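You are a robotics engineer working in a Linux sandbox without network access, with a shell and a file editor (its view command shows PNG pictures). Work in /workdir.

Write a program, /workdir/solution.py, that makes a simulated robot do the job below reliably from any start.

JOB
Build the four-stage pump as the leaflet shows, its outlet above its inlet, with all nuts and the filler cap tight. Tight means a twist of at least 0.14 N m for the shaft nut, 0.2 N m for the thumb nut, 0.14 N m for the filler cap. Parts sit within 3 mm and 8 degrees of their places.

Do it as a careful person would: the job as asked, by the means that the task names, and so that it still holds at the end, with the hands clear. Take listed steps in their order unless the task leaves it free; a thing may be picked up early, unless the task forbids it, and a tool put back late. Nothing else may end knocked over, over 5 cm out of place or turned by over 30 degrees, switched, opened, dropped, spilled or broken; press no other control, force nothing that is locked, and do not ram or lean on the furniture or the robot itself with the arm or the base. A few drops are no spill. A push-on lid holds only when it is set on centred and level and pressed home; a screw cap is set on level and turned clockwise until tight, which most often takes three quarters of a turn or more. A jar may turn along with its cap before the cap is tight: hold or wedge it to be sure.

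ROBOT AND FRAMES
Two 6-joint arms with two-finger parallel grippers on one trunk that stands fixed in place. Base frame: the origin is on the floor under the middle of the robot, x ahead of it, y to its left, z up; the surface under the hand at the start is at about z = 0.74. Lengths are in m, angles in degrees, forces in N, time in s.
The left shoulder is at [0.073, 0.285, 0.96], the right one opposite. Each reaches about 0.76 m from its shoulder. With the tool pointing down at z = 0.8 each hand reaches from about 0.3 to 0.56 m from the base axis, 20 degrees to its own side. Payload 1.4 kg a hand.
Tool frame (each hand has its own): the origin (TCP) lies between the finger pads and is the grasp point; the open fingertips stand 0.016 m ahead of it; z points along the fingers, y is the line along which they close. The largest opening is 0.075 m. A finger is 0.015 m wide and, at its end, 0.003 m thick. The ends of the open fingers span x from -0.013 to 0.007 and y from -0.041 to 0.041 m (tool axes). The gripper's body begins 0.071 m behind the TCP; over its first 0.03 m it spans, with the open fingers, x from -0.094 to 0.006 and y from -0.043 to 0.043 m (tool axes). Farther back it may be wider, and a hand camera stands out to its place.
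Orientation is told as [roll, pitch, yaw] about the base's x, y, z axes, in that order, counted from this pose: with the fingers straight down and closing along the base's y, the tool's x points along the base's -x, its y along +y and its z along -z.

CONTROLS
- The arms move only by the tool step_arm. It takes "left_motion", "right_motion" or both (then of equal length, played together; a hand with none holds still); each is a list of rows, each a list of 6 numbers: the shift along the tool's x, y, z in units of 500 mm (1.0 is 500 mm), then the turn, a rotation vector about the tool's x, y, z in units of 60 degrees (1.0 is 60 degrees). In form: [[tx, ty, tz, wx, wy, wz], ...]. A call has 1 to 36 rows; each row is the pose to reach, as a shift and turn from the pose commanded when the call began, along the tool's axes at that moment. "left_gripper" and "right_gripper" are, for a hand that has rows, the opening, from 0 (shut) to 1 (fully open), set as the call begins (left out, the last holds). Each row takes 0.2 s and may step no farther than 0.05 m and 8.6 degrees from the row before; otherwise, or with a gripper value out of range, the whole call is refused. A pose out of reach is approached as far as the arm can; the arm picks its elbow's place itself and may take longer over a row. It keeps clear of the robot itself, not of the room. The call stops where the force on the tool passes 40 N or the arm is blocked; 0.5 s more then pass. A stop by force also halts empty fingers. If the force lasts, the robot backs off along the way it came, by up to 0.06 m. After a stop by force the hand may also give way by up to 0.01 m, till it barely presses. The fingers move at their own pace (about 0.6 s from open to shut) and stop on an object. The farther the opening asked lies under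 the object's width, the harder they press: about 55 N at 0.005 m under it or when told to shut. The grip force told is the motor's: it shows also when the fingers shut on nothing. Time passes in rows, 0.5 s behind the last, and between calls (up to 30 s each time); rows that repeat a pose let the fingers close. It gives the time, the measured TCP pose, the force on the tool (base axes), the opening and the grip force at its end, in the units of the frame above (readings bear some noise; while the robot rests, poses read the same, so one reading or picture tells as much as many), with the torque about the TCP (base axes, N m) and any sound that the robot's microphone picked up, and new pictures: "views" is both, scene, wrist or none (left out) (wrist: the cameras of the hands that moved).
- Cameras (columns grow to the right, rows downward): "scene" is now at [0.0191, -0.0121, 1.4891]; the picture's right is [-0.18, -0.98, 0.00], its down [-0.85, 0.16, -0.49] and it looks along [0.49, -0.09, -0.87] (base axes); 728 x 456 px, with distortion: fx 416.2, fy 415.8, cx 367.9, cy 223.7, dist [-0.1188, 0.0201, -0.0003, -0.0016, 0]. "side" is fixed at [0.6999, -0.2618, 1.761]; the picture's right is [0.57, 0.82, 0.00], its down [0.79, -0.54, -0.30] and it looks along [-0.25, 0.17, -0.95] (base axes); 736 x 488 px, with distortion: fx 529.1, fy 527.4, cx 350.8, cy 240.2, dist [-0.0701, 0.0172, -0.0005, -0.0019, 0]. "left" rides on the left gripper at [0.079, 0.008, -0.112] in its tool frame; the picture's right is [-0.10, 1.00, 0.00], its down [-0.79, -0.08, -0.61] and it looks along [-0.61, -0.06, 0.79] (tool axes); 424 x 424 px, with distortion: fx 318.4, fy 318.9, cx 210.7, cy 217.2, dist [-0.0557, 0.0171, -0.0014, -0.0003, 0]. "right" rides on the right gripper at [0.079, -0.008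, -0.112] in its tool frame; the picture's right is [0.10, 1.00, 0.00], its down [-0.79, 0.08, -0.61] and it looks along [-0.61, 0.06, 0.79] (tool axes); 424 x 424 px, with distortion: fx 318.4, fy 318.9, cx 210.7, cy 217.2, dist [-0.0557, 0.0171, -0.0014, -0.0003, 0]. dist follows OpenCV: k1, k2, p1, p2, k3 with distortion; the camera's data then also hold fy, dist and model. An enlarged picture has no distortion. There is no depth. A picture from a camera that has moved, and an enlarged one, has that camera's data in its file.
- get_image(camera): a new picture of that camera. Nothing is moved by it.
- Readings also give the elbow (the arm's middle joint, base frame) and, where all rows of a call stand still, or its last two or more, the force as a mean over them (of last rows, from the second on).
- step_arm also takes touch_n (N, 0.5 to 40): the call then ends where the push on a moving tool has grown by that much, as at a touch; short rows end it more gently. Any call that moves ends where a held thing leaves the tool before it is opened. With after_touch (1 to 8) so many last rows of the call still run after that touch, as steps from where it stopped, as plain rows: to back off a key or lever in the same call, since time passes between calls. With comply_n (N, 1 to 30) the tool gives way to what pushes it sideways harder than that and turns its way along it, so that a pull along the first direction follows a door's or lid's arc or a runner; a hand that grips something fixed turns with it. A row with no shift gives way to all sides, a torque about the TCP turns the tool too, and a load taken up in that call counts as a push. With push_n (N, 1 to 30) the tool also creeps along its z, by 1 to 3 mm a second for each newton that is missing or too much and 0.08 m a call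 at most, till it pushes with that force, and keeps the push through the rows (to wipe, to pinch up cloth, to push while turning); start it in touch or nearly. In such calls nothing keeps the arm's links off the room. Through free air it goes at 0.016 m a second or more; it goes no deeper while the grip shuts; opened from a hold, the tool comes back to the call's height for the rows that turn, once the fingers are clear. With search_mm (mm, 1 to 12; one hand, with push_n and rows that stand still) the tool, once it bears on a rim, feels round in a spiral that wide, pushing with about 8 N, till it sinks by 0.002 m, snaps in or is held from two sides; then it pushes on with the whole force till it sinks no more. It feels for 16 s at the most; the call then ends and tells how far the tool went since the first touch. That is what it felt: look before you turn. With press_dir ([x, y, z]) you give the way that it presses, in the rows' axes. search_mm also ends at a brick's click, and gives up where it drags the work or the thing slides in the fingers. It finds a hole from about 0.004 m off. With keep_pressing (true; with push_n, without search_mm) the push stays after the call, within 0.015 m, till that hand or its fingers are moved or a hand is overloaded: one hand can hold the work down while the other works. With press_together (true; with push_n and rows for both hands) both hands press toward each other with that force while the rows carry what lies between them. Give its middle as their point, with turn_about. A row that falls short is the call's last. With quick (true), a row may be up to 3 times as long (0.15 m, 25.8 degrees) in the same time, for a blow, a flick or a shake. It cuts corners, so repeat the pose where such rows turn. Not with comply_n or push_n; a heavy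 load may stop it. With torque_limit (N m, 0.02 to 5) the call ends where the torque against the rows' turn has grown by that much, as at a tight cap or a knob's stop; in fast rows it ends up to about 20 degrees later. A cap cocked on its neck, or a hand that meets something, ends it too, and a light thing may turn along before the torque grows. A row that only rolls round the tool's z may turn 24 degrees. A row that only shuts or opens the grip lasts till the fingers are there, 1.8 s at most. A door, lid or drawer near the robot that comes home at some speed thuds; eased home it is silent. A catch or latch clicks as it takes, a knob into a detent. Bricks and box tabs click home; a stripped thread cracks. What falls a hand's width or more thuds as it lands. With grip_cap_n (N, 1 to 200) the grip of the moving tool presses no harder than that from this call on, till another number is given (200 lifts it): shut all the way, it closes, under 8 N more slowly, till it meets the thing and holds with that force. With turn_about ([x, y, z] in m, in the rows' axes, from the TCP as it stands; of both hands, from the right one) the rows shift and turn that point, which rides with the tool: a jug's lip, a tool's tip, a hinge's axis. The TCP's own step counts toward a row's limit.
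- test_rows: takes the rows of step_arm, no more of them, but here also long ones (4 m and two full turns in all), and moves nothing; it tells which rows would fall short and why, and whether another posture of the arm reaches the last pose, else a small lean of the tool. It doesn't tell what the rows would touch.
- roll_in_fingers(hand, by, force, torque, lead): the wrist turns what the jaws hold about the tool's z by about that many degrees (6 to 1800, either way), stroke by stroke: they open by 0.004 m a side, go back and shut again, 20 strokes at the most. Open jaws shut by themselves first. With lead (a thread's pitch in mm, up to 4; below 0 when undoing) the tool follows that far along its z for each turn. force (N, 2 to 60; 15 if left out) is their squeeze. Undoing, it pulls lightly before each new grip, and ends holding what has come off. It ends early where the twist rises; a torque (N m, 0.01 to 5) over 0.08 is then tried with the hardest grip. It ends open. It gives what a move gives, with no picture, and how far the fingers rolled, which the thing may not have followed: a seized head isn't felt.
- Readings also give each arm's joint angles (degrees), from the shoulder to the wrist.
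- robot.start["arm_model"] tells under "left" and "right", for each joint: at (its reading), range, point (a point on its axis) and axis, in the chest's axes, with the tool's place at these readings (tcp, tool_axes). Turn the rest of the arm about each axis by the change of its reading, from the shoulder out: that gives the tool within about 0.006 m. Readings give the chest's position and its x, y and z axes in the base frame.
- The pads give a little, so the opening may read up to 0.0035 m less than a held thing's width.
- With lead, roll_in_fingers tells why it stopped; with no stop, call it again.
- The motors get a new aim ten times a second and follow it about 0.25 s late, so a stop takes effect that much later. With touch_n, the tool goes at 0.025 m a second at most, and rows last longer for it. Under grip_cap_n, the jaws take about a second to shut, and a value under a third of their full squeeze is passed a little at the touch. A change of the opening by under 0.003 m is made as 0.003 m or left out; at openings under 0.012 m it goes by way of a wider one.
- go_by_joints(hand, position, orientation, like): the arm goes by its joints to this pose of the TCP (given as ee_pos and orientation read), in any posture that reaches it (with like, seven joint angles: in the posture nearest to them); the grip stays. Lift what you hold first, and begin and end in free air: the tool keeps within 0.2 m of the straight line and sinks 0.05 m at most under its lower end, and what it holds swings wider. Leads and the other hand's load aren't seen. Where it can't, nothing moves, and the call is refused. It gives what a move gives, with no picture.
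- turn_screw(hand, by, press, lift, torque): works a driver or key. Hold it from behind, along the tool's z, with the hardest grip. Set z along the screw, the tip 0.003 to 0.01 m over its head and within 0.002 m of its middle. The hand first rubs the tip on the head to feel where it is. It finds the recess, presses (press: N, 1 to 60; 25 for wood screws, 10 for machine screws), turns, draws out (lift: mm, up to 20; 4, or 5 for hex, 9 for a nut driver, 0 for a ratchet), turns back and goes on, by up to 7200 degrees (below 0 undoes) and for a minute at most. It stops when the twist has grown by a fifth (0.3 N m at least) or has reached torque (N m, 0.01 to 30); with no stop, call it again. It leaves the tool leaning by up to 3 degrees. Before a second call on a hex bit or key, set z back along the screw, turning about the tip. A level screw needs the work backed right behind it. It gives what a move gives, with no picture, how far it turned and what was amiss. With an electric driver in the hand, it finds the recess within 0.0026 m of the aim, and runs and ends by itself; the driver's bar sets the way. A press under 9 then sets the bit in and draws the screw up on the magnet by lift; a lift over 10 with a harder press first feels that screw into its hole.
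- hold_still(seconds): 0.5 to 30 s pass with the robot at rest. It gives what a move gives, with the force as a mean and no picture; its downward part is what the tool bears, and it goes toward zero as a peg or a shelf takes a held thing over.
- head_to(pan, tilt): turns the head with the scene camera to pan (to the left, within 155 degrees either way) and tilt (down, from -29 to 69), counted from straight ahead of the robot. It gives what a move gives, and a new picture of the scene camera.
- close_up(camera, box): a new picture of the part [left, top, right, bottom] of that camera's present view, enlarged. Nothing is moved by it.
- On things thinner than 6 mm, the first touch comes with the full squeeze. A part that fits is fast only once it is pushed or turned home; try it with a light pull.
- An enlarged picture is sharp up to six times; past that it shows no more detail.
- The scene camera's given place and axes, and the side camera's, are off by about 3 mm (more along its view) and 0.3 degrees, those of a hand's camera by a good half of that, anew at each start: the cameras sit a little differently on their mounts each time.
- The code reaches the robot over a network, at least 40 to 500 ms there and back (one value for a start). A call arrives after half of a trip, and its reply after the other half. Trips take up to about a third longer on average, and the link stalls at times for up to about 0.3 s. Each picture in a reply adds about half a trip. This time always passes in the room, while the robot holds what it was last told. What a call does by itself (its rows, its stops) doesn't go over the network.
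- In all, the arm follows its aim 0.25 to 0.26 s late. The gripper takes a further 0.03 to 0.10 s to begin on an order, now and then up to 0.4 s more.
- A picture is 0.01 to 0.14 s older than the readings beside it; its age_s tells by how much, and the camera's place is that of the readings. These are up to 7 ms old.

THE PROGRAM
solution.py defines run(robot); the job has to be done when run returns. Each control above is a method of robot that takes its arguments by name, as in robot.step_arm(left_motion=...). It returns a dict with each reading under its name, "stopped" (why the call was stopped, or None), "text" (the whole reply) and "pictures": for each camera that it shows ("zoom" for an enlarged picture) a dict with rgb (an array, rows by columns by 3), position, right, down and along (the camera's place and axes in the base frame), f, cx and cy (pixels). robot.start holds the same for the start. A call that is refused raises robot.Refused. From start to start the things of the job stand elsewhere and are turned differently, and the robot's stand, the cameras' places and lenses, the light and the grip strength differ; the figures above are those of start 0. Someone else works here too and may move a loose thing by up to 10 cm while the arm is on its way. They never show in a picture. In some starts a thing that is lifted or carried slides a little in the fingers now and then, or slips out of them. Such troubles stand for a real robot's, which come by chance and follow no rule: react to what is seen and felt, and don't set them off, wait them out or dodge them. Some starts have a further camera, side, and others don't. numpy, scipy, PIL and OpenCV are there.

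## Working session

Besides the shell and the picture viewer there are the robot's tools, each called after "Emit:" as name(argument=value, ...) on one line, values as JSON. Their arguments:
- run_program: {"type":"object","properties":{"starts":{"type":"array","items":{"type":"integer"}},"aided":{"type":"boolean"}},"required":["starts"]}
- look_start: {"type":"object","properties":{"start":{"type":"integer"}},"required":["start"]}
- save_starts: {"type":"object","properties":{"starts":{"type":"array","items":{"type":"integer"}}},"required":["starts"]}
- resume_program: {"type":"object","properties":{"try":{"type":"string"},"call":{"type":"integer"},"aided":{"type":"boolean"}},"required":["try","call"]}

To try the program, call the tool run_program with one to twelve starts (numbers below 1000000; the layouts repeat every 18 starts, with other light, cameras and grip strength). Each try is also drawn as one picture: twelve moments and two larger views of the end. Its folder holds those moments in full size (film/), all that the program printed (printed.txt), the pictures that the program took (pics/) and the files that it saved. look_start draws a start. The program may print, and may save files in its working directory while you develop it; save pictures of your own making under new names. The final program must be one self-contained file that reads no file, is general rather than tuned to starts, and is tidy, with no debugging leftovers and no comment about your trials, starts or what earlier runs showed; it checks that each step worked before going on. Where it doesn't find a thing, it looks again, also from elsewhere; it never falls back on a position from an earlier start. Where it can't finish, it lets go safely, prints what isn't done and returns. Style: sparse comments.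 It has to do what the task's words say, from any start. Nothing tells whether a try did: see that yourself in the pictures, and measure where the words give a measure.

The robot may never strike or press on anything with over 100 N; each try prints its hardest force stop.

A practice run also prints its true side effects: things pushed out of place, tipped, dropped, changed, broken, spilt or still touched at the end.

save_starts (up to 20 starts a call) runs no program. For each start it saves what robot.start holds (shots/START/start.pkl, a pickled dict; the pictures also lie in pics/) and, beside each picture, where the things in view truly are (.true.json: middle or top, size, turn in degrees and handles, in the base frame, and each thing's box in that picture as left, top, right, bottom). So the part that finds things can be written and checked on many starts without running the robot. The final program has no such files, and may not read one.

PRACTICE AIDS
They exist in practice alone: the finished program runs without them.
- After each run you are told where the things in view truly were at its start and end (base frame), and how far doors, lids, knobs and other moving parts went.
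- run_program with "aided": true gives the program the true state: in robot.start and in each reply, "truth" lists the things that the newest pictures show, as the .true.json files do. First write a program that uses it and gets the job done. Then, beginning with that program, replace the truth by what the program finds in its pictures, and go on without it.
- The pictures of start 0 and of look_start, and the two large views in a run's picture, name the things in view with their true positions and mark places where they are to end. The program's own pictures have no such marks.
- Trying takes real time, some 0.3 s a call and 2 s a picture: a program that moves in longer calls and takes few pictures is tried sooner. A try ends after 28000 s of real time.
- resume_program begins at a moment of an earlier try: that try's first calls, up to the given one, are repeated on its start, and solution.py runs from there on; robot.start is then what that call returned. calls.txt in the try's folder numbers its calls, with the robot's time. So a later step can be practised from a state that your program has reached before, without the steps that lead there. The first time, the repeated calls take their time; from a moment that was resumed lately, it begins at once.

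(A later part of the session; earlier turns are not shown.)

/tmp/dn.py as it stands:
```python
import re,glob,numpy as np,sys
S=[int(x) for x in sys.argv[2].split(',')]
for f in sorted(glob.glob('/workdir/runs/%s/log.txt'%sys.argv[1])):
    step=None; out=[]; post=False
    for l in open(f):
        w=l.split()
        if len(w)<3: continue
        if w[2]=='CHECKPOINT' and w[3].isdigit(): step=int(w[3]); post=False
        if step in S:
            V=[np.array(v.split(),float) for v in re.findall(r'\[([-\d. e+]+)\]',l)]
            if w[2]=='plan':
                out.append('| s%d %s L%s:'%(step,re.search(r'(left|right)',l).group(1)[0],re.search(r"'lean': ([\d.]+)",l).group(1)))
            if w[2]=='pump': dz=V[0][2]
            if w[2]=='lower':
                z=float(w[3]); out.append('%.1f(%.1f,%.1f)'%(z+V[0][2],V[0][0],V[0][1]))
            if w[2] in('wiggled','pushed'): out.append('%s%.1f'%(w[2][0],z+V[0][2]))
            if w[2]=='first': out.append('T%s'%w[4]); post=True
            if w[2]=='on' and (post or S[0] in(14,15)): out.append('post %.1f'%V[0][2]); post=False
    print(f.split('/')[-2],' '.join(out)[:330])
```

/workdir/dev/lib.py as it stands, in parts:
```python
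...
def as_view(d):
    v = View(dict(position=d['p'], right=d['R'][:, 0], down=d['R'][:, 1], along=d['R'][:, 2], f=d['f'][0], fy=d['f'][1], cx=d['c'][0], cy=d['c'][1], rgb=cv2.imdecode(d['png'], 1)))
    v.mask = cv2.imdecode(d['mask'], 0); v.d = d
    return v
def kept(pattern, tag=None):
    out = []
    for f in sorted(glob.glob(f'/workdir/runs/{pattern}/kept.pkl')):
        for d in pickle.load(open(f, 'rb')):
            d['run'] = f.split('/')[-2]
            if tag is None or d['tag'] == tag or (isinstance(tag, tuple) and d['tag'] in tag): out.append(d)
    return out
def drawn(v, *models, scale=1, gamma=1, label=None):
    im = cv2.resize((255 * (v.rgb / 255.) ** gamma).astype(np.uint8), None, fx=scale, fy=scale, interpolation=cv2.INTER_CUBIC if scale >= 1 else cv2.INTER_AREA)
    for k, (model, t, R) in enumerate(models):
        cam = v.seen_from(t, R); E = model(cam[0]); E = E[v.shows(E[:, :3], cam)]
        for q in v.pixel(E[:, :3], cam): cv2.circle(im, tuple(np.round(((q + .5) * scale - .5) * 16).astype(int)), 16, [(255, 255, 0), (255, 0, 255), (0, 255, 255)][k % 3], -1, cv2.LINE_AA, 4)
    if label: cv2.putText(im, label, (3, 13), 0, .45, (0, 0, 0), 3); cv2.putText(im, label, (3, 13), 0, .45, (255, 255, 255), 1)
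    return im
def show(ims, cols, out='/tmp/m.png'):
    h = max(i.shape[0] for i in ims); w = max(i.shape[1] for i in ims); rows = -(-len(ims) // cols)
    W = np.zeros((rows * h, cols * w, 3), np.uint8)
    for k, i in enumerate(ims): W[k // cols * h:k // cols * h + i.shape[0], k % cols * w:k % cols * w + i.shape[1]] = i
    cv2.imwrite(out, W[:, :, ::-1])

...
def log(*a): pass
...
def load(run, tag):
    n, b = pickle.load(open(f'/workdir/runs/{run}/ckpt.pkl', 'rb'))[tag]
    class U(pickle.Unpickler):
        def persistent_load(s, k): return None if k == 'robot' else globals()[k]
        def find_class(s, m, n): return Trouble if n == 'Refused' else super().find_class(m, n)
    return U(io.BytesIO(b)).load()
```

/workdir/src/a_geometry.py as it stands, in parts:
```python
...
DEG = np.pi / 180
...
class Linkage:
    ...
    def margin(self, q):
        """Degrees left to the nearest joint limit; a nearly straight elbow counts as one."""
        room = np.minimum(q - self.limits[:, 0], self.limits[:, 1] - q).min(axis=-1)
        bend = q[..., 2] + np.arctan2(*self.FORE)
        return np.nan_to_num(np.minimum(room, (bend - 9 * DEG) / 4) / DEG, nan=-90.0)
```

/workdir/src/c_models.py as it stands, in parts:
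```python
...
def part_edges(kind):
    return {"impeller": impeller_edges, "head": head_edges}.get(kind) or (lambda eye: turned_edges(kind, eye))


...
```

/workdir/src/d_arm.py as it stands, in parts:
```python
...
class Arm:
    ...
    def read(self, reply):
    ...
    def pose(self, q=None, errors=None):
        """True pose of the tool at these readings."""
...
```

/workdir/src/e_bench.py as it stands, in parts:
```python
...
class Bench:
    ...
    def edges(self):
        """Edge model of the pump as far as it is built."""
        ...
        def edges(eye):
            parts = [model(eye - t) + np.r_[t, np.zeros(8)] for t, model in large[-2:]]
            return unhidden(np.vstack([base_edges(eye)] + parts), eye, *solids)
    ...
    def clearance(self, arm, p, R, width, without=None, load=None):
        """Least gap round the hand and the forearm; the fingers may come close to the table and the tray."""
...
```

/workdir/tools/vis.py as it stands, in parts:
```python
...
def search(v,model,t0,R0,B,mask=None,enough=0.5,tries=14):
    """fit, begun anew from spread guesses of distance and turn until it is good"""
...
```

```bash
cd /workdir; cat > /tmp/dr.py <<'E'
exec(open('/workdir/dev/lib.py').read())
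import re
np.set_printoptions(precision=1, suppress=True, linewidth=200)
STEP=int(sys.argv[1])
for run in sys.argv[2:]:
    f=f'/workdir/runs/{run}/log.txt'
    M={m[0]:m for m in pickle.load(open(f'/workdir/runs/{run}/moves.pkl','rb'))}
    KK=pickle.load(open(f'/workdir/runs/{run}/kept.pkl','rb')); K=[d for d in KK if d['tag']=='pump']
    job=load(run,STEP); step=None; n=0
    for l in open(f):
        w=l.split()
        if len(w)<3: continue
        if w[2]=='CHECKPOINT' and w[3].isdigit(): step=int(w[3])
        if step==STEP and w[2] in('lower','pushed') and n<int(sys.argv[0] and 6):
            n+=1
            c=int(w[0]); m=M[c]; arm=[x for x in job.arms if x.hand==m[1]][0]
            p,R=arm.pose(m[6]); d=[d for d in K if d['call']<c][-1]
            rods=[(d['t']+d['Rt']@[0,s*.05,.196]-p)@R*1e3 for s in (1,-1)]
            lean=np.degrees(np.arccos(-R[2,2]))
            g=job.bench.clearance(arm,p[None],R[None],.019)[0]
            print(run,w[2],re.findall(r'\[[-\d. e+]+\]',l)[0],'lean %.0f gap %.1f'%(lean,g*1e3),*rods,'q',m[6]/DEG,'defl',(m[5]-m[6])/DEG, 'marg %.1f'%arm.link.margin(m[6]))
E
python3 /tmp/dr.py 11 033_start215 033_start201 028_start115 028_start116 033_start206 030_start125
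```

```text
033_start215 lower [2.11 2.93 5.13] lean 57 gap 6.1 [-35.6  44.9   7.6] [-13.9 -45.8 -28.4] q [ 39.7  52.9 -30.6 -81.  -11.1  -9.9] defl [ 0.   0.4  0.5  0.6 -0.2 -0.1] marg 9.2
033_start215 pushed [3.59 2.25 5.77] lean 57 gap 7.7 [-34.6  45.9   7.4] [-12.7 -44.6 -28.9] q [ 39.5  52.9 -30.4 -81.5 -11.   -9.5] defl [-0.1  0.5  0.4  1.3  0.1 -0.1] marg 9.2
033_start215 lower [0.96 1.03 5.11] lean 57 gap 6.7 [-36.5  45.9   8.4] [-14.3 -44.8 -27.4] q [ 39.7  52.6 -29.9 -81.3 -11.3  -9.6] defl [-0.   0.8  0.   0.4  0.1 -0.2] marg 9.3
033_start215 pushed [1.27 0.51 5.23] lean 57 gap 6.6 [-36.4  46.6   8.3] [-14.2 -44.2 -27.3] q [ 39.6  52.6 -30.  -81.2 -11.3  -9.6] defl [-0.1  0.8 -0.3  0.6  0.4 -0.2] marg 9.3
033_start215 lower [3.51 1.64 5.92] lean 57 gap 7.0 [-34.1  46.7   6.9] [-12.5 -44.  -29.1] q [ 39.5  52.7 -29.7 -82.5 -11.3  -9.3] defl [-0.   0.6 -0.1  1.3  0.3  0.2] marg 9.4
033_start215 pushed [1.85 3.51 6.45] lean 57 gap 7.4 [-34.2  44.3   7.8] [-12.3 -46.4 -28.3] q [ 39.7  52.8 -29.9 -82.2 -11.4  -9.4] defl [-0.   0.6 -0.2  1.4  0.3 -0.2] marg 9.3
033_start201 lower [ 0.71 -0.92  5.65] lean 51 gap 4.5 [-33.4  49.2  -2.2] [-16.7 -47.5 -21.4] q [ 48.8  41.5 -14.1 -74.1 -25.9 -23.3] defl [-0.2  0.8  0.5 -0.7  0.9 -0.1] marg 13.3
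033_start201 pushed [-0.18 -0.8   5.85] lean 51 gap 4.7 [-33.5  49.   -1.4] [-17.2 -47.8 -20.6] q [ 48.9  41.3 -14.  -74.1 -25.9 -23.6] defl [-0.3  0.9  0.4 -0.7  0.9 -0.3] marg 13.3
033_start201 lower [1.45 1.81 6.35] lean 52 gap 4.9 [-31.4  47.2  -1.8] [-16.1 -49.4 -22.5] q [ 48.6  41.2 -13.4 -75.7 -25.3 -23.4] defl [ 0.   0.8  0.2  0.4 -0.   0.1] marg 13.5
033_start201 pushed [2.12 1.28 6.51] lean 52 gap 5.6 [-30.7  48.   -2.2] [-15.9 -48.7 -22.8] q [ 48.5  41.2 -13.5 -75.6 -25.3 -23.6] defl [-0.1  0.8  0.3  0.7  0.5 -0.1] marg 13.4
033_start201 lower [-0.52 -0.66  5.98] lean 51 gap 4.7 [-33.5  48.9  -0.9] [-17.5 -47.8 -20.6] q [ 48.7  41.2 -13.6 -74.5 -25.6 -23.6] defl [-0.2  0.9  0.5 -0.9  0.2 -0.2] marg 13.4
033_start201 pushed [-0.96 -0.56  5.88] lean 52 gap 4.7 [-33.7  48.8  -0.4] [-17.9 -48.  -20.4] q [ 48.8  41.  -13.1 -75.  -25.7 -23.6] defl [-0.3  1.1  0.  -0.4  0.8 -0. ] marg 13.5
028_start115 lower [ 0.02 -0.71  7.3 ] lean 40 gap 5.8 [-22.6  50.8 -12.4] [-23.1 -49.2 -12.3] q [-29.7  -0.6  37.1 -71.3  16.6  24. ] defl [ 0.1  1.   1.4 -2.   0.3 -0.3] marg 26.1
028_start115 pushed [0.28 0.08 7.57] lean 40 gap 5.5 [-22.3  50.1 -12.2] [-22.7 -49.9 -12.3] q [-29.6  -0.6  37.2 -71.4  16.7  23.9] defl [ 0.1  1.1  1.3 -1.9  0.3 -0.2] marg 26.1
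028_start115 lower [-0.21 -0.25  7.25] lean 40 gap 6.1 [-22.9  50.4 -12.1] [-23.3 -49.6 -12.2] q [-30.   -1.   37.6 -71.7  17.1  24.1] defl [ 0.3  1.2  0.9 -1.5 -0.5  0.2] marg 26.2
028_start115 pushed [0.19 0.52 7.25] lean 40 gap 5.5 [-22.6  49.6 -12.3] [-23.  -50.4 -12.5] q [-29.8  -0.9  37.6 -71.7  17.   24. ] defl [ 0.1  1.2  1.  -1.5 -0.5  0.2] marg 26.2
028_start115 lower [1.06 1.26 7.37] lean 40 gap 5.8 [-21.8  48.9 -12.8] [-22.1 -51.1 -13.2] q [-29.9  -0.8  37.3 -71.4  17.   24.2] defl [-0.1  1.1  1.2 -1.7 -0.3  0.4] marg 26.1
028_start115 pushed [0.31 0.4  7.37] lean 40 gap 6.6 [-22.3  49.8 -12.3] [-22.8 -50.2 -12.6] q [-30.1  -0.9  37.5 -71.5  17.2  24.2] defl [-0.1  1.1  1.1 -1.6 -0.5  0.4] marg 26.2
028_start116 lower [-0.2   0.43  5.67] lean 51 gap 5.4 [-35.8  46.6   3.7] [-14.3 -47.2 -23.4] q [ 35.8  48.3 -25.8 -74.5 -10.9 -14.9] defl [-0.1  0.6  1.  -1.3  0.1  0. ] marg 10.4
028_start116 pushed [ 0.41 -1.14  5.64] lean 51 gap 5.6 [-35.5  48.5   3.7] [-14.7 -45.5 -23.2] q [ 35.6  48.  -24.9 -75.4 -11.  -15. ] defl [ 0.   1.   0.2 -0.4 -0.4 -0.3] marg 10.6
028_start116 lower [2.53 2.83 6.85] lean 52 gap 6.4 [-31.5  45.5   1.5] [-11.7 -48.6 -25.9] q [ 35.8  48.6 -25.4 -76.8 -11.3 -15.2] defl [-0.1  0.7  0.2  0.9  0.5 -0.1] marg 10.5
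028_start116 pushed [4.26 0.22 7.03] lean 52 gap 8.0 [-31.   48.5   1. ] [-10.9 -45.5 -26.4] q [ 35.5  48.5 -25.3 -76.8 -11.  -14.9] defl [ 0.1  0.7 -0.2  1.3  0.2 -0. ] marg 10.5
028_start116 lower [4.14 3.84 5.89] lean 53 gap 6.5 [-31.2  45.1  -0.3] [-11.4 -48.9 -28.1] q [ 35.8  48.9 -25.5 -77.3 -11.2 -15. ] defl [-0.2  0.3  0.6  1.1 -0.1  0.2] marg 10.4
028_start116 pushed [4.08 2.21 6.48] lean 53 gap 7.4 [-31.1  46.6   0.6] [-11.3 -47.3 -27.4] q [ 35.7  48.6 -25.2 -77.4 -11.  -15. ] defl [-0.  -0.1  0.3  1.5  0.1 -0.2] marg 10.5
033_start206 lower [-0.76  0.23  0.34] lean 51 gap 2.5 [-40.4  46.7   1.7] [-19.3 -47.2 -25.3] q [ 35.9  47.5 -23.2 -76.7 -11.  -15. ] defl [ 0.1  0.6 -0.3  0.2  0.2 -0. ] marg 11.0
030_start125 lower [ 0.01 -0.29  4.4 ] lean 56 gap 5.3 [-38.3  45.8   9.9] [-14.9 -45.  -24.8] q [ 39.9  52.4 -30.2 -79.6 -11.7  -9.8] defl [ 0.1  0.8  0.2 -0.4 -0.  -0.1] marg 9.3
```

```bash
cd /workdir; cat > /tmp/dh.py <<'E'
import re,glob,numpy as np,sys,collections
D=collections.defaultdict(list)
for f in sorted(glob.glob('/workdir/runs/03[03]*/log.txt')+glob.glob('/workdir/runs/028*/log.txt')):
    cur=None
    for l in open(f):
        w=l.split()
        if len(w)<3: continue
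        V=[np.array(v.split(),float) for v in re.findall(r'\[([-\d. e+]+)\]',l)] if w[2] in('held','lower') else None
        if w[2]=='plan': name=re.search(r'plan (.*) (left|right)',l).group(1); lean=float(re.search(r"'lean': ([\d.]+)",l).group(1)); cur=dict(d=np.zeros(3),n=0,lean=lean,run=f.split('/')[-2],first=None,r=np.zeros(3))
        if w[2]=='held' and cur:
            cur['d']+=V[0]; cur['n']+=1; cur['r']+=V[1]
            if cur['first'] is None: cur['first']=V[0]
        if w[2]=='lower' and cur: cur['stall']=V[0][2]; D[name].append(cur); cur=None
for name,L in D.items():
    print(name)
    for lo,hi in((0,30),(30,44),(44,60)):
        S=[c for c in L if lo<=c['lean']<hi]
        if not S: continue
        A=np.array([[c['d']@[-.54,0,.84],c['d']@[.84,0,.54],c['d'][1],c['r'][1]] for c in S])
        print('   lean',lo,hi,'n',len(S),'ray %.1f+-%.1f perp %.1f+-%.1f side %.1f+-%.1f pitch %.1f+-%.1f'%tuple(np.c_[np.median(A,0),1.48*np.median(np.abs(A-np.median(A,0)),0)].ravel()),'stalls',sum(c['stall']>(4.8 if name=='shaft nut' else 2.5) for c in S))
for name in ('shaft nut','collar'):
  print(name)
  print(' '.join('%s%.1f/%.1f@%d'%('*'*int(c['stall']>(4.8 if name=='shaft nut' else 2.5)),c['d']@[-.54,0,.84],c['d']@[.84,0,.54],c['lean']) for c in sorted(D[name],key=lambda c:c['d']@[-.54,0,.84])))
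E
python3 /tmp/dh.py; sed -n 95,259p src/b_vision.py
```

```text
seal
   lean 44 60 n 30 ray -0.4+-0.9 perp 0.0+-0.7 side 0.0+-0.1 pitch 0.2+-0.3 stalls 0
impeller
   lean 0 30 n 36 ray -0.1+-0.7 perp 0.2+-0.6 side -0.0+-0.1 pitch 0.4+-0.3 stalls 1
   lean 30 44 n 14 ray -0.4+-0.7 perp -0.2+-0.7 side 0.1+-0.1 pitch 0.3+-0.2 stalls 0
   lean 44 60 n 69 ray -0.7+-1.6 perp -0.3+-0.7 side 0.0+-0.2 pitch 0.2+-0.3 stalls 0
sleeve
   lean 0 30 n 7 ray 0.7+-0.5 perp -0.2+-0.3 side -0.0+-0.0 pitch -0.8+-0.1 stalls 0
   lean 30 44 n 29 ray 0.0+-0.6 perp -0.1+-0.5 side 0.1+-0.1 pitch -0.6+-0.4 stalls 0
   lean 44 60 n 54 ray -0.1+-0.7 perp -0.0+-0.7 side 0.1+-0.2 pitch -0.5+-0.4 stalls 0
diffuser
   lean 0 30 n 19 ray -0.3+-1.0 perp -0.0+-0.9 side 0.1+-0.1 pitch 0.2+-0.4 stalls 0
   lean 30 44 n 7 ray -0.7+-0.6 perp -0.4+-0.9 side -0.1+-0.1 pitch -0.0+-0.1 stalls 0
   lean 44 60 n 100 ray 0.6+-0.7 perp -1.1+-1.2 side 0.0+-0.2 pitch -2.2+-1.0 stalls 0
shaft nut
   lean 0 30 n 2 ray 0.0+-0.5 perp 0.0+-0.2 side 0.0+-0.1 pitch 0.1+-0.3 stalls 0
   lean 30 44 n 8 ray -0.5+-0.8 perp 0.2+-0.3 side 0.1+-0.1 pitch 0.5+-0.4 stalls 2
   lean 44 60 n 22 ray -0.9+-0.6 perp 0.2+-0.5 side 0.0+-0.1 pitch 0.5+-0.4 stalls 7
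head
   lean 0 30 n 4 ray -0.5+-0.6 perp 1.2+-0.6 side 0.5+-0.1 pitch -0.3+-0.5 stalls 1
   lean 30 44 n 8 ray -0.1+-0.8 perp 0.1+-0.8 side 0.1+-0.2 pitch 0.3+-0.2 stalls 1
   lean 44 60 n 12 ray 0.6+-1.3 perp -0.3+-0.8 side -0.1+-0.2 pitch -0.7+-0.9 stalls 1
collar
   lean 0 30 n 13 ray 0.8+-0.7 perp -0.4+-0.6 side 0.0+-0.1 pitch -0.8+-0.1 stalls 0
   lean 30 44 n 24 ray 0.2+-0.8 perp -0.0+-0.6 side 0.0+-0.1 pitch -0.7+-0.2 stalls 2
   lean 44 60 n 14 ray -0.7+-0.8 perp -0.8+-0.4 side 0.1+-0.1 pitch -0.5+-0.4 stalls 10
thumb nut
   lean 0 30 n 3 ray 0.3+-0.1 perp -0.1+-0.3 side -0.1+-0.0 pitch -0.5+-0.0 stalls 0
   lean 30 44 n 19 ray 0.1+-1.0 perp -0.6+-0.8 side 0.0+-0.1 pitch -0.1+-0.4 stalls 0
   lean 44 60 n 23 ray -0.3+-0.5 perp -0.1+-0.8 side 0.1+-0.1 pitch -0.0+-0.4 stalls 2
cap
   lean 30 44 n 8 ray -0.7+-0.8 perp 0.3+-0.3 side -0.0+-0.1 pitch -0.3+-0.6 stalls 1
   lean 44 60 n 14 ray -0.8+-0.5 perp -0.0+-0.7 side 0.0+-0.1 pitch 0.2+-0.7 stalls 7
shaft nut
*-2.4/0.5@52 *-1.9/-1.2@50 *-1.7/-0.6@50 *-1.6/0.2@45 -1.6/0.1@45 -1.4/0.1@45 -1.3/0.3@45 *-1.3/-0.6@42 -1.3/0.2@50 -1.2/0.3@42 *-1.2/-1.2@47 *-1.0/0.0@47 -1.0/-0.1@50 -0.9/0.3@50 -0.9/0.4@40 -0.9/0.3@50 -0.8/0.1@52 -0.8/-0.7@45 -0.7/-0.6@45 -0.7/0.5@50 -0.6/0.1@37 *-0.6/0.5@45 -0.6/0.6@47 -0.5/0.6@32 -0.3/-0.1@27 -0.1/0.2@40 0.0/-0.4@45 0.2/0.8@52 0.2/0.4@40 0.4/0.2@20 1.0/0.7@45 *1.4/-7.3@40
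collar
-1.8/0.1@47 *-1.3/-0.5@50 *-1.1/-0.7@47 -1.1/0.4@47 *-1.1/-1.0@45 *-1.0/0.2@47 -1.0/0.4@40 -0.9/0.6@42 *-0.9/-0.7@40 -0.9/0.3@40 -0.9/0.1@30 *-0.8/-0.9@50 *-0.7/-0.8@50 -0.7/-0.2@37 -0.3/0.8@35 *-0.2/-1.0@45 -0.2/0.4@32 -0.2/-0.9@45 -0.2/0.2@40 -0.1/0.3@32 *-0.1/-0.9@47 -0.0/0.1@27 0.0/0.3@35 0.1/0.5@25 0.2/-0.9@40 0.2/-0.7@32 0.4/0.5@47 0.4/0.2@35 0.5/-0.5@20 0.5/-0.8@35 0.5/-0.6@37 0.6/-0.8@40 0.7/-0.5@22 0.7/0.0@32 0.7/-0.4@27 0.7/-0.1@32 0.8/-0.1@27 0.8/-0.7@37 0.8/0.2@20 0.9/-0.5@32 *1.0/-1.0@40 1.0/-0.2@42 1.1/-0.6@25 *1.1/-1.7@45 1.3/-0.0@22 1.4/0.0@32 1.5/-1.0@25 1.5/-1.5@20 1.7/-0.3@25 1.7/-1.0@27 *2.8/-1.3@45


def unhidden(E, eye, cylinders=(), boxes=(), slack=0.0004):
    X = E[:, :3]
    d = eye - X
    d = np.where(np.abs(d) < 1e-9, 1e-9, d)
    hidden = np.zeros(len(X), bool)
    for x, y, radius, low, high in cylinders:
        o = X[:, :2] - [x, y]
        a, b = (d[:, :2] ** 2).sum(1), (o * d[:, :2]).sum(1)
        disc = b * b - a * ((o * o).sum(1) - (radius - slack) ** 2)
        root = np.sqrt(np.maximum(disc, 0))
        u, v = (low + slack - X[:, 2]) / d[:, 2], (high - slack - X[:, 2]) / d[:, 2]
        enter = np.maximum((-b - root) / a, np.minimum(u, v)).clip(min=0)
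        hidden |= (disc > 0) & (enter < np.minimum((-b + root) / a, np.maximum(u, v)).clip(max=1))
    for low, high in boxes:
        u, v = (np.add(low, slack) - X) / d, (np.subtract(high, slack) - X) / d
        hidden |= np.minimum(u, v).max(1).clip(min=0) < np.maximum(u, v).min(1).clip(max=1)
    return E[~hidden]


def edge_pixels(view, E, camera):
    u = view.pixel(E[:, :3], camera)
    tangent = unit(view.pixel(E[:, :3] + 1e-4 * E[:, 3:6], camera) - u + 1e-9)
    normal = tangent[:, ::-1] * [1, -1]
    outward = view.pixel(E[:, :3] + 1e-4 * E[:, 6:9], camera) - u
    return u, normal * np.where((outward * normal).sum(1) < 0, -1, 1)[:, None], tangent


def find_steps(view, E, u, normal, tangent, span):
    """Offsets and strengths of the steps in colour across each edge point."""
    k = np.arange(-span - 1, span + 2)
    profile = 0
    for side in (-1.5, 0, 1.5):
        xy = (u[:, None] + side * tangent[:, None] + k[None, :, None] * normal[:, None]).astype(np.float32)
        profile = profile + cv2.remap(view.channels, xy[..., 0], xy[..., 1], cv2.INTER_LINEAR,
                                      borderMode=cv2.BORDER_REPLICATE) / 3
    G = (profile[:, 2:] - profile[:, :-2]) / 2
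    channel = E[:, 9].astype(int)
    signed = np.take_along_axis(G, np.minimum(channel, WARM)[:, None, None], 2)[..., 0] * E[:, 10:11]
    either = np.sqrt(G[..., LIGHT] ** 2 + G[..., GREEN] ** 2 + 2 * G[..., WARM] ** 2)
    S = np.where((channel == ANY)[:, None], either, signed.clip(min=0))
    S = S / (profile[..., LIGHT].mean(1, keepdims=True) + 0.15)
    before, here, after = S[:, :-2], S[:, 1:-1], S[:, 2:]
    peak = (here > before) & (here >= after) & (here > 0.012) & (here > 0.3 * here.max(1, keepdims=True))
    offset = np.arange(1 - span, span) + 0.5 * (before - after) / np.where(peak, before - 2 * here + after, -1)
    return np.where(peak, offset, 1e3), here


def likely_shifts(view, E, camera, reach, count):
    """Shifts in the picture that lay the model's edges on those seen."""
    k = max(1, int(np.ceil(reach / 22)))
    w, h = view.size // k
    small = cv2.resize(view.channels[:h * k, :w * k], (w, h), interpolation=cv2.INTER_AREA)
    small = cv2.GaussianBlur(small, (0, 0), 1.0)
    free = cv2.resize(view.mask, (w, h), interpolation=cv2.INTER_NEAREST)[..., None] == 0
    m = int(np.ceil(reach / k))
    gy, gx = (np.pad(g * free / (small[..., :1] + 0.15), ((m + 1, m + 2), (m + 1, m + 2), (0, 0)))
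              for g in np.gradient(small, axis=(0, 1)))
    u, normal, _ = edge_pixels(view, E, camera)
    votes = np.zeros((2 * m + 1, 2 * m + 1), np.float32)
    for (x, y), n, e in zip(np.round((u + 0.5) / k + 0.5).astype(int), normal.astype(np.float32), E):
        dx, dy = gx[y:y + 2 * m + 1, x:x + 2 * m + 1], gy[y:y + 2 * m + 1, x:x + 2 * m + 1]
        across, along = dx * n[0] + dy * n[1], dx * n[1] - dy * n[0]
        if e[9] == ANY:
            weights = np.float32([1, 1, 0, 2])
            vote = 0.6 * (np.sqrt(across ** 2 @ weights) - np.sqrt(along ** 2 @ weights))
        else:
            vote = across[..., int(e[9])] * e[10] - 0.7 * np.abs(along[..., int(e[9])])
        vote = vote.clip(min=0)
        votes += vote / (vote + 0.03)
    shifts = []
    for _ in range(count):
        y, x = np.unravel_index(votes.argmax(), votes.shape)
        shifts.append(np.array([x - m, y - m], float) * k)
        votes[max(0, y - 3):y + 4, max(0, x - 3):x + 4] = 0
    return shifts, k


def pixel_motion(view, X, t, R):
    """Motion in the picture of a thing's points for each of its six twists."""
    W = X @ R.T
    Y = (W + t - view.p) @ view.R
    D = view.R.T[None, :2] - (Y[:, :2] / Y[:, 2:])[:, :, None] * view.R.T[None, 2:]
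    D = D * view.f[None, :, None] / Y[:, 2, None, None]
    return np.concatenate([D, np.cross(W[:, None], D)], 2)


class Fit:
    """A model laid on a picture: its pose, how sure that is, and how well the edges agree."""

    def __init__(self, t, R, score=-1.0, cov=None):
        self.t, self.R, self.score, self.cov = t, R, score, cov


def by_score(fit):
    return fit.score


def twisted(t, R, twist):
    return t + twist[:3], rotation(twist[3:]) @ R


def slack(shift, turn):
    """One-sigma twists from shifts in mm and turns in degrees along the base axes."""
    return np.diag(np.r_[np.broadcast_to(shift, 3) / 1000, np.broadcast_to(turn, 3) * DEG])


def widened(cov, shift, turn):
    return np.linalg.cholesky(cov + slack(shift, turn) ** 2)


def fit_model(view, model, t0, R0, B, count=3, noise=1.5):
    """Pose of a model near (t0, R0); the columns of B are the one-sigma twists that it may be off by."""
    def visible(t, R):
        camera = view.seen_from(t, R)
        E = model(camera[0])
        return E[view.shows(E[:, :3], camera)], camera

    best = Fit(t0, R0)
    first, camera = visible(t0, R0)
    if len(first) < 8:
        return best
    motion = pixel_motion(view, first[:, :3], t0, R0) @ B
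    common = motion.mean(0)
    shifts, grain = likely_shifts(view, first, camera, np.clip(3 * np.linalg.norm(common, 2), 6, 130), count)
    wide = np.clip(2 * np.sqrt(((motion - common) ** 2).sum((1, 2)).mean()), 2 * grain + 3, 22)
    for shift in shifts:
        x = common.T @ np.linalg.solve(common @ common.T + np.eye(2), shift)
        for span in (wide, wide * 0.6 + 1, wide * 0.3 + 2, 4, 3):
            t, R = twisted(t0, R0, B @ x)
            E, camera = visible(t, R)
            if len(E) < 8:
                break
            u, normal, tangent = edge_pixels(view, E, camera)
            offsets, strengths = find_steps(view, E, u, normal, tangent, int(span) + 2)
            A = np.einsum("ni,nij->nj", normal, pixel_motion(view, E[:, :3], t, R)) @ B
            relative = strengths / (strengths.max(1, keepdims=True) + 1e-6)
            rows, start = np.arange(len(E)), x
            for scale in np.geomspace(span * 0.6, max(span * 0.25, 0.8), 4):
                misses = offsets - (A @ (x - start))[:, None]
                pick = np.argmax(relative / (1 + (misses / scale) ** 2), 1)
                miss, clear = misses[rows, pick], strengths[rows, pick] / (strengths[rows, pick] + 0.02)
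                weight = clear / (1 + (miss / scale) ** 2) ** 2 / max(noise, scale) ** 2
                H = (A * weight[:, None]).T @ A + np.eye(len(x))
                x = x + np.linalg.solve(H, A.T @ (weight * miss) - x)
        else:
            score = (np.exp(-0.5 * miss ** 2) * clear).sum() / max(len(E), len(first)) - 0.002 * x @ x
            if score > best.score:
                best = Fit(*twisted(t0, R0, B @ x), score, B @ np.linalg.inv(H) @ B.T)
    return best


def search_model(view, model, t0, R0, B, enough=0.5, tries=12):
    """Fits anew from spread guesses of distance and turn until the fit is good."""
    guesses = np.random.default_rng(0).normal(size=(tries, B.shape[1]))
    best = fit_model(view, model, t0, R0, B)
    for guess in guesses:
        if best.score > enough:
            break
        t, R = twisted(t0, R0, B @ guess)
        back = rotation(np.cross(unit(t - view.p), unit(t0 - view.p)))
        fit = fit_model(view, model, view.p + back @ (t - view.p), back @ R, B, count=2)
        best = max(best, fit, key=by_score)
    return best
```

```bash
cd /workdir; python3 /tmp/dn.py '03[03]*' 14,15 | cut -c1-260; awk '/CHECKPOINT 15 /,/CHECKPOINT t15.0 /' runs/033_start206/log.txt | cut -c1-150 | grep -v -E " go |identify|tilt"
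```

```text
030_start113 | s14 l L25.0: 195.8(-0.1,-0.1) 192.6(0.3,-0.1) 185.2(0.9,0.9) 182.7(0.1,-0.6) 178.5(0.4,-0.0) 172.1(1.1,-0.5) post 173.7 | s15 l L32.5: 193.6(0.2,-0.8) 193.9(0.7,-0.2) 187.3(-0.1,-0.9) 182.1(0.9,0.6) 179.7(-0.4,-1.4) 172.3(1.6,-0.4) post 173.5
030_start114 | s14 l L30.0: 194.2(1.5,0.3) 193.3(0.5,-0.5) 187.3(1.2,1.2) 182.4(0.8,1.3) 179.4(0.1,-1.1) 171.9(0.9,-0.1) post 173.4 | s15 l L40.0: 195.3(-0.0,-0.9) 194.9(0.5,-0.4) 194.4(0.2,-1.4) p186.4 182.3(-0.6,-0.7) 178.5(-0.2,-0.4) 172.4(-0.4,-1.7) post 1
030_start115 | s14 l L20.0: 193.8(0.4,1.2) 192.4(0.0,0.1) 186.4(0.5,0.7) 182.2(0.5,0.4) 179.2(0.0,-0.1) 171.7(0.7,0.7) post 173.0 | s15 l L20.0: 193.5(0.7,-0.1) 191.1(0.7,0.5) 187.2(0.2,-0.2) 182.1(0.6,0.5) 176.3(0.1,-0.8) 172.0(0.6,0.1) post 173.0
030_start118 | s14 l L22.5: 193.6(0.4,-0.5) 190.6(0.1,0.6) 185.6(0.1,-0.3) 183.0(0.7,0.5) 179.1(0.5,-0.3) 172.5(0.0,-0.1) post 173.5 | s15 l L32.5: 193.2(-0.3,-1.4) 192.2(0.3,-0.3) 187.4(0.4,-0.9) 183.5(0.5,-0.4) 179.9(-0.4,-1.4) 172.1(1.4,-0.9) post 173.8
030_start120 | s14 l L27.5: 194.4(0.4,-0.1) 191.9(-0.2,-1.4) 186.3(0.3,-0.6) 181.4(0.1,-0.3) 179.7(0.3,-0.2) 173.2(1.2,-1.1) post 173.5 | s15 l L37.5: 195.7(-0.5,-1.8) 195.7(0.8,0.0) p195.4 195.2(0.5,-0.2) p195.2 w183.1 182.4(-0.6,-0.6) 179.6(-0.1,-0.6) 173.3(
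030_start125 | s14 l L45.0: 193.3(-0.9,0.7) 192.8(-1.3,-0.1) 186.4(-1.0,0.5) 180.4(-1.5,-0.7) 179.0(-0.6,0.9) 173.9(0.2,0.7) post 173.5 | s15 l L50.0: 196.8(0.3,0.8) p196.7 w196.5 196.2(-0.1,1.1) p196.1 w196.0 w189.0 184.9(-0.9,1.4) 182.3(-1.8,-0.1) 178.3(-1.1
033_start198 | s14 l L45.0: 196.8(0.0,0.6) p196.4 196.7(-0.3,0.3) p193.4 188.6(-1.1,0.6) 183.7(-0.9,0.5) 180.4(-1.1,0.4) 174.3(-0.4,0.6) post 173.3 | s15 r L27.5: 195.2(0.1,0.3) 193.7(0.1,-0.3) 186.4(-0.4,0.4) 182.2(0.2,-1.1) 178.6(-0.3,0.5) 174.7(0.7,-1.1) po
033_start199 | s14 l L37.5: 194.4(-0.4,-0.4) 192.3(0.1,0.7) 187.2(-0.4,-0.7) 182.2(-0.3,0.0) 179.6(-0.4,-0.1) 173.2(1.0,0.5) post 173.4 | s15 r L35.0: 195.9(0.5,0.2) 195.8(-0.1,1.1) p195.4 195.1(-0.1,0.6) p195.1 w182.9 182.1(-0.2,-0.2) 179.6(-0.3,0.3) 172.9(-0
033_start201 | s14 l L25.0: 194.1(1.1,0.7) 192.8(0.7,0.0) 187.3(0.4,-0.2) 182.8(0.5,0.4) 179.7(0.3,-0.8) 172.4(1.7,0.2) post 173.7 | s15 l L35.0: 194.2(0.5,0.1) 193.6(0.0,-1.1) 186.9(0.9,0.7) 182.2(0.5,-0.4) 178.7(-0.1,-0.9) 172.5(1.2,-0.4) post 173.5
033_start205 | s14 l L20.0: 195.1(-0.3,-0.4) 192.1(-0.7,0.3) 185.3(-1.1,-0.4) 182.3(-0.7,0.6) 178.7(-0.8,-0.9) 172.8(-0.5,-0.1) post 173.0 | s15 l L20.0: | s15 l L37.5: 194.5(0.1,0.0) 191.3(-0.7,-0.3) 187.0(-0.3,0.5) 183.1(-0.1,-0.0) 178.4(-0.5,-0.5) 172.4(0.4
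033_start206 | s14 l L47.5: 198.4(2.6,-1.8) p198.7 w198.3 w198.2 198.3(2.0,-1.9) p198.1 w198.1 w198.3 198.5(2.3,-1.1) p198.4 w198.4 w198.3 | s14 l L45.0: 198.5(1.4,-2.0) p198.4 w198.5 w198.5 198.6(2.7,-0.9) p198.3 w198.3 w198.6 197.7(3.6,-1.7) p198.0 w198.0 w1
033_start207 | s14 l L40.0: 194.2(-0.7,-0.2) 192.4(-0.1,-0.0) 185.7(-0.9,-0.9) 181.5(-1.2,-0.3) 177.4(-0.5,0.7) 174.2(-0.4,-1.1) post 173.8 | s15 r L47.5: 195.6(-0.3,0.4) 195.6(0.4,-0.3) p195.1 195.0(0.1,0.7) p194.8 w194.4 w185.4 185.3(-0.2,0.5) 178.8(0.1,-0.0
033_start209 | s14 l L35.0: 190.4(-1.0,-0.6) 190.3(-0.5,0.1) 183.1(-1.4,-0.9) 181.8(0.1,0.4) 176.3(-1.1,-0.4) 173.4(0.3,-0.3) post 173.0 | s15 r L32.5: 195.5(0.5,0.9) 195.3(0.9,0.4) 192.5(0.4,0.4) p185.9 182.7(0.1,0.5) 178.3(0.3,0.4) 172.9(-0.2,1.5) post 173.7
033_start211 | s14 l L27.5: 195.0(0.2,-0.7) 193.5(-0.2,-0.3) 186.2(0.1,-1.1) 183.3(0.5,0.3) 179.3(0.3,-0.7) 172.5(-0.2,-1.0) post 173.2 | s15 l L40.0: 194.3(-0.2,-0.6) 191.3(-0.1,0.0) 186.7(0.1,0.1) 182.6(-0.1,-1.1) 178.5(0.3,0.3) 173.5(-0.4,-1.5) post 173.3
033_start212 | s14 l L42.5: 196.3(-0.7,-0.1) 196.6(-0.5,0.1) p196.4 w188.5 188.1(-1.6,0.5) 182.5(-1.9,-0.1) 179.6(-1.6,0.1) 173.7(-2.1,-0.6) post 173.1 | s15 r L40.0: 194.5(-0.5,1.1) 193.0(0.4,-0.3) 185.3(-0.3,0.7) 184.1(0.5,-1.0) 178.9(0.2,0.6) 172.9(0.8,0.2)
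033_start213 
033_start214 
033_start215 
1477  2468 CHECKPOINT 15 1477
1486  2480 sight collar 0.90 [ 2.77  0.73 -0.87] [ 0.08  0.07 49.6 ]
1486  2480 plan collar left {'cost': 4.95, 'lean': 47.5, 'pick': -5.26, 'place': -20.26, 'lowest': 0.173}
1488  2482 sight collar 0.81 [-0.32  0.81 -0.17] [ 0.04 -0.08 49.61]
1495  2493    >> step_arm stopped in row 1 (left hand): the force on the tool passed its limit at 40 N (the readings are from after the stop); the com
1495  2493 gripped collar miss 1.6 width 16.7 [ 0.11 -0.66  1.45] [ 1.  -0.5  0.3]
1496  2495    >> step_arm None stops so far: 1, the hardest at 40 N
1497  2499    >> step_arm None stops so far: 1, the hardest at 40 N
1499  2499 held collar 0.47 [-7.3  -0.06 -5.46] [ 0.29  4.55 -0.38]
1499  2499 TROUBLE the collar has slid in the fingers
1499  2499 CHECKPOINT t15.0 1499
```

```bash
cd /workdir; awk '/CHECKPOINT 14 /,/CHECKPOINT 15 /' runs/033_start206/log.txt | cut -c1-130 | grep -v -E " go |identify|tilt|wiggled|pushed" | awk 'NR<26 || /plan|lower|set|TROUBLE|post/'; grep "passed its limit" runs/033_start206/log.txt | cut -c1-400; cat > /tmp/v.py <<'E'
exec(open('/workdir/dev/lib.py').read())
K=kept('033_start206'); ims=[]
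for d in K:
    if d['tag']=='held' and d['name']=='collar' and len(ims)<3: v=as_view(d); ims.append(drawn(v,(part_edges('collar'),d['t'],d['Rt']),label='%d %.2f'%(d['call'],d['score'])))
job=load('033_start206',14)
for d in K:
    if d['tag']=='pump' and d['call']>975 and len(ims)<6: v=as_view(d); ims.append(drawn(v,(job.bench.edges(),d['t'],d['Rt']),label='%d %.2f'%(d['call'],d['score'])))
print([i.shape for i in ims]); show(ims,3)
E
python3 /tmp/v.py
```

```text
 965  1575 CHECKPOINT 14 965
 974  1590 sight collar 0.89 [-5.73  0.55  7.3 ] [-0.43 -0.11  0.01]
 974  1590 plan collar left {'cost': 3.921, 'lean': 47.5, 'pick': -45.26, 'place': -5.26, 'lowest': 0.173}
 976  1592 sight collar 0.86 [-1.79 -0.82 -0.64] [-0.59 -0.22 -0.06]
 985  1608 gripped collar miss 1.5 width 16.7 [ 0.29 -0.82  1.23] [-1.1  1.3  2.3]
 988  1614 held collar 0.80 [-0.69  0.04 -0.61] [ 0.16 -0.48 -0.17]
 989  1614 pump 0.64 [1.65 2.15 1.15] [-0.2   0.03  0.01]
 995  1625 lined up 1.0
 996  1625 held collar 0.78 [0.02 0.   0.01] [-0.    0.05  0.  ]
 997  1625 pump 0.64 [0.98 0.8  1.2 ] [-0.18  0.01 -0.03]
1003  1636 lined up 3.1
1004  1636 held collar 0.78 [-0.02  0.01  0.03] [-0.05 -0.03  0.05]
1005  1636 pump 0.65 [1.6  1.32 0.92] [-0.17  0.07 -0.04]
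1010  1645 lined up 0.7
1011  1647 lower 194.2 [ 2.56 -1.8   4.19] [ 1.9 -0.7  1.6]
1019  1669 held collar 0.78 [ 0.03  0.02 -0.06] [-0.05  0.1   0.05]
1020  1669 pump 0.64 [ 0.74 -0.01  1.34] [-0.16  0.02 -0.08]
1026  1680 lined up 1.0
1027  1680 held collar 0.78 [ 0.05  0.01 -0.08] [-0.03  0.05  0.03]
1028  1680 pump 0.64 [0.75 0.16 1.51] [-0.17  0.01 -0.07]
1029  1682 lined up 0.7
1030  1682 held collar 0.79 [-0.04 -0.02  0.06] [ 0.01 -0.03 -0.01]
1031  1682 pump 0.64 [1.29 1.5  1.19] [-0.19  0.01 -0.01]
1032  1685 lined up 0.4
1033  1686 lower 194.2 [ 2.02 -1.89  4.11] [0.1 0.2 2.4]
1060  1736 lower 194.2 [ 2.29 -1.15  4.28] [ 0.8 -0.4  2.4]
1071  1765 set down collar [ 3.89 -1.47 -0.26]
1090  1787 plan collar left {'cost': 3.956, 'lean': 45.0, 'pick': -5.26, 'place': -10.26, 'lowest': 0.173}
1122  1832 lower 194.2 [ 1.41 -2.02  4.26] [ 2.6 -0.2  2.3]
1132  1857 lower 194.2 [ 2.66 -0.88  4.39] [ 2.5 -0.4  1. ]
1160  1908 lower 194.2 [ 3.65 -1.72  3.52] [ 0.7 -0.2  3. ]
1171  1938 set down collar [ 5.32 -2.25 -0.62]
1190  1958 plan collar left {'cost': 4.839, 'lean': 45.0, 'pick': 24.74, 'place': -10.26, 'lowest': 0.173}
1221  2005 lower 194.2 [ 4.03 -1.62  4.06] [-7.5  3.6 -0.5]
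1244  2046 lower 194.2 [ 3.57 -0.41  4.16] [ 2.2 -1.4  2.8]
1261  2076 lower 194.2 [0.16 0.19 3.91] [-0.6  0.6  2.7]
1272  2105 set down collar [ 3.93 -1.37  0.63]
1289  2127 plan collar left {'cost': 4.71, 'lean': 50.0, 'pick': -75.26, 'place': -5.26, 'lowest': 0.173}
1325  2184 lower 194.2 [-0.98  0.41  2.52] [-0.3  0.   2.8]
1327  2186 lower 193.0 [-0.8   1.02  4.15] [ 6.3 -4.   4. ]
1351  2228 lower 194.2 [ 4.   -0.53  4.25] [-2.9  0.1  1.6]
1365  2257 lower 194.2 [ 1.8  -0.29  3.72] [-1.1  1.8  1.7]
1376  2286 set down collar [ 3.83 -1.49 -0.54]
1394  2306 plan collar left {'cost': 5.063, 'lean': 40.0, 'pick': -25.26, 'place': -10.26, 'lowest': 0.173}
1429  2358 lower 194.2 [1.05 0.19 3.2 ] [ 2.3 -1.5  3.7]
1439  2382 lower 194.2 [0.27 0.81 2.29] [ 5.8 -2.7  3.8]
1440  2384 lower 193.0 [-0.55 -0.79  3.27] [2.1 0.5 1.4]
1458  2419 lower 194.2 [ 0.45 -0.4   3.41] [ 2.  -0.6  3.3]
1464  2440 lower 193.0 [-0.06  0.12  4.04] [-0.2  0.   1.4]
1470  2460 lower 187.2 [-0.33  0.76 -1.57] [ 2.4 -1.5  1.1]
1471  2461 lower 183.0 [-0.77 -0.94 -0.19] [ 9.2 -3.1  3.5]
1472  2463 lower 179.2 [-0.08  1.98 -2.04] [-1.5  0.5 -0.1]
1473  2464 lower 171.0 [0.06 0.93 3.57] [ 3.6 -2.7  5.6]
1477  2468 on post collar 0.88 [  0.05  50.12 173.21] [-0.24 -0.29 -0.32]
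1495  2493    >> step_arm stopped in row 1 (left hand): the force on the tool passed its limit at 40 N (the readings are from after the stop); the commanded pose is now the measured one stops so far: 1, the hardest at 40 N | stopped in row 1 (left hand): the force on the tool passed its limit at 40 N (the readings are from after the stop); the commanded pose is now the measured one
[(424, 424, 3), (424, 424, 3), (424, 424, 3), (424, 424, 3), (424, 424, 3), (424, 424, 3)]
```

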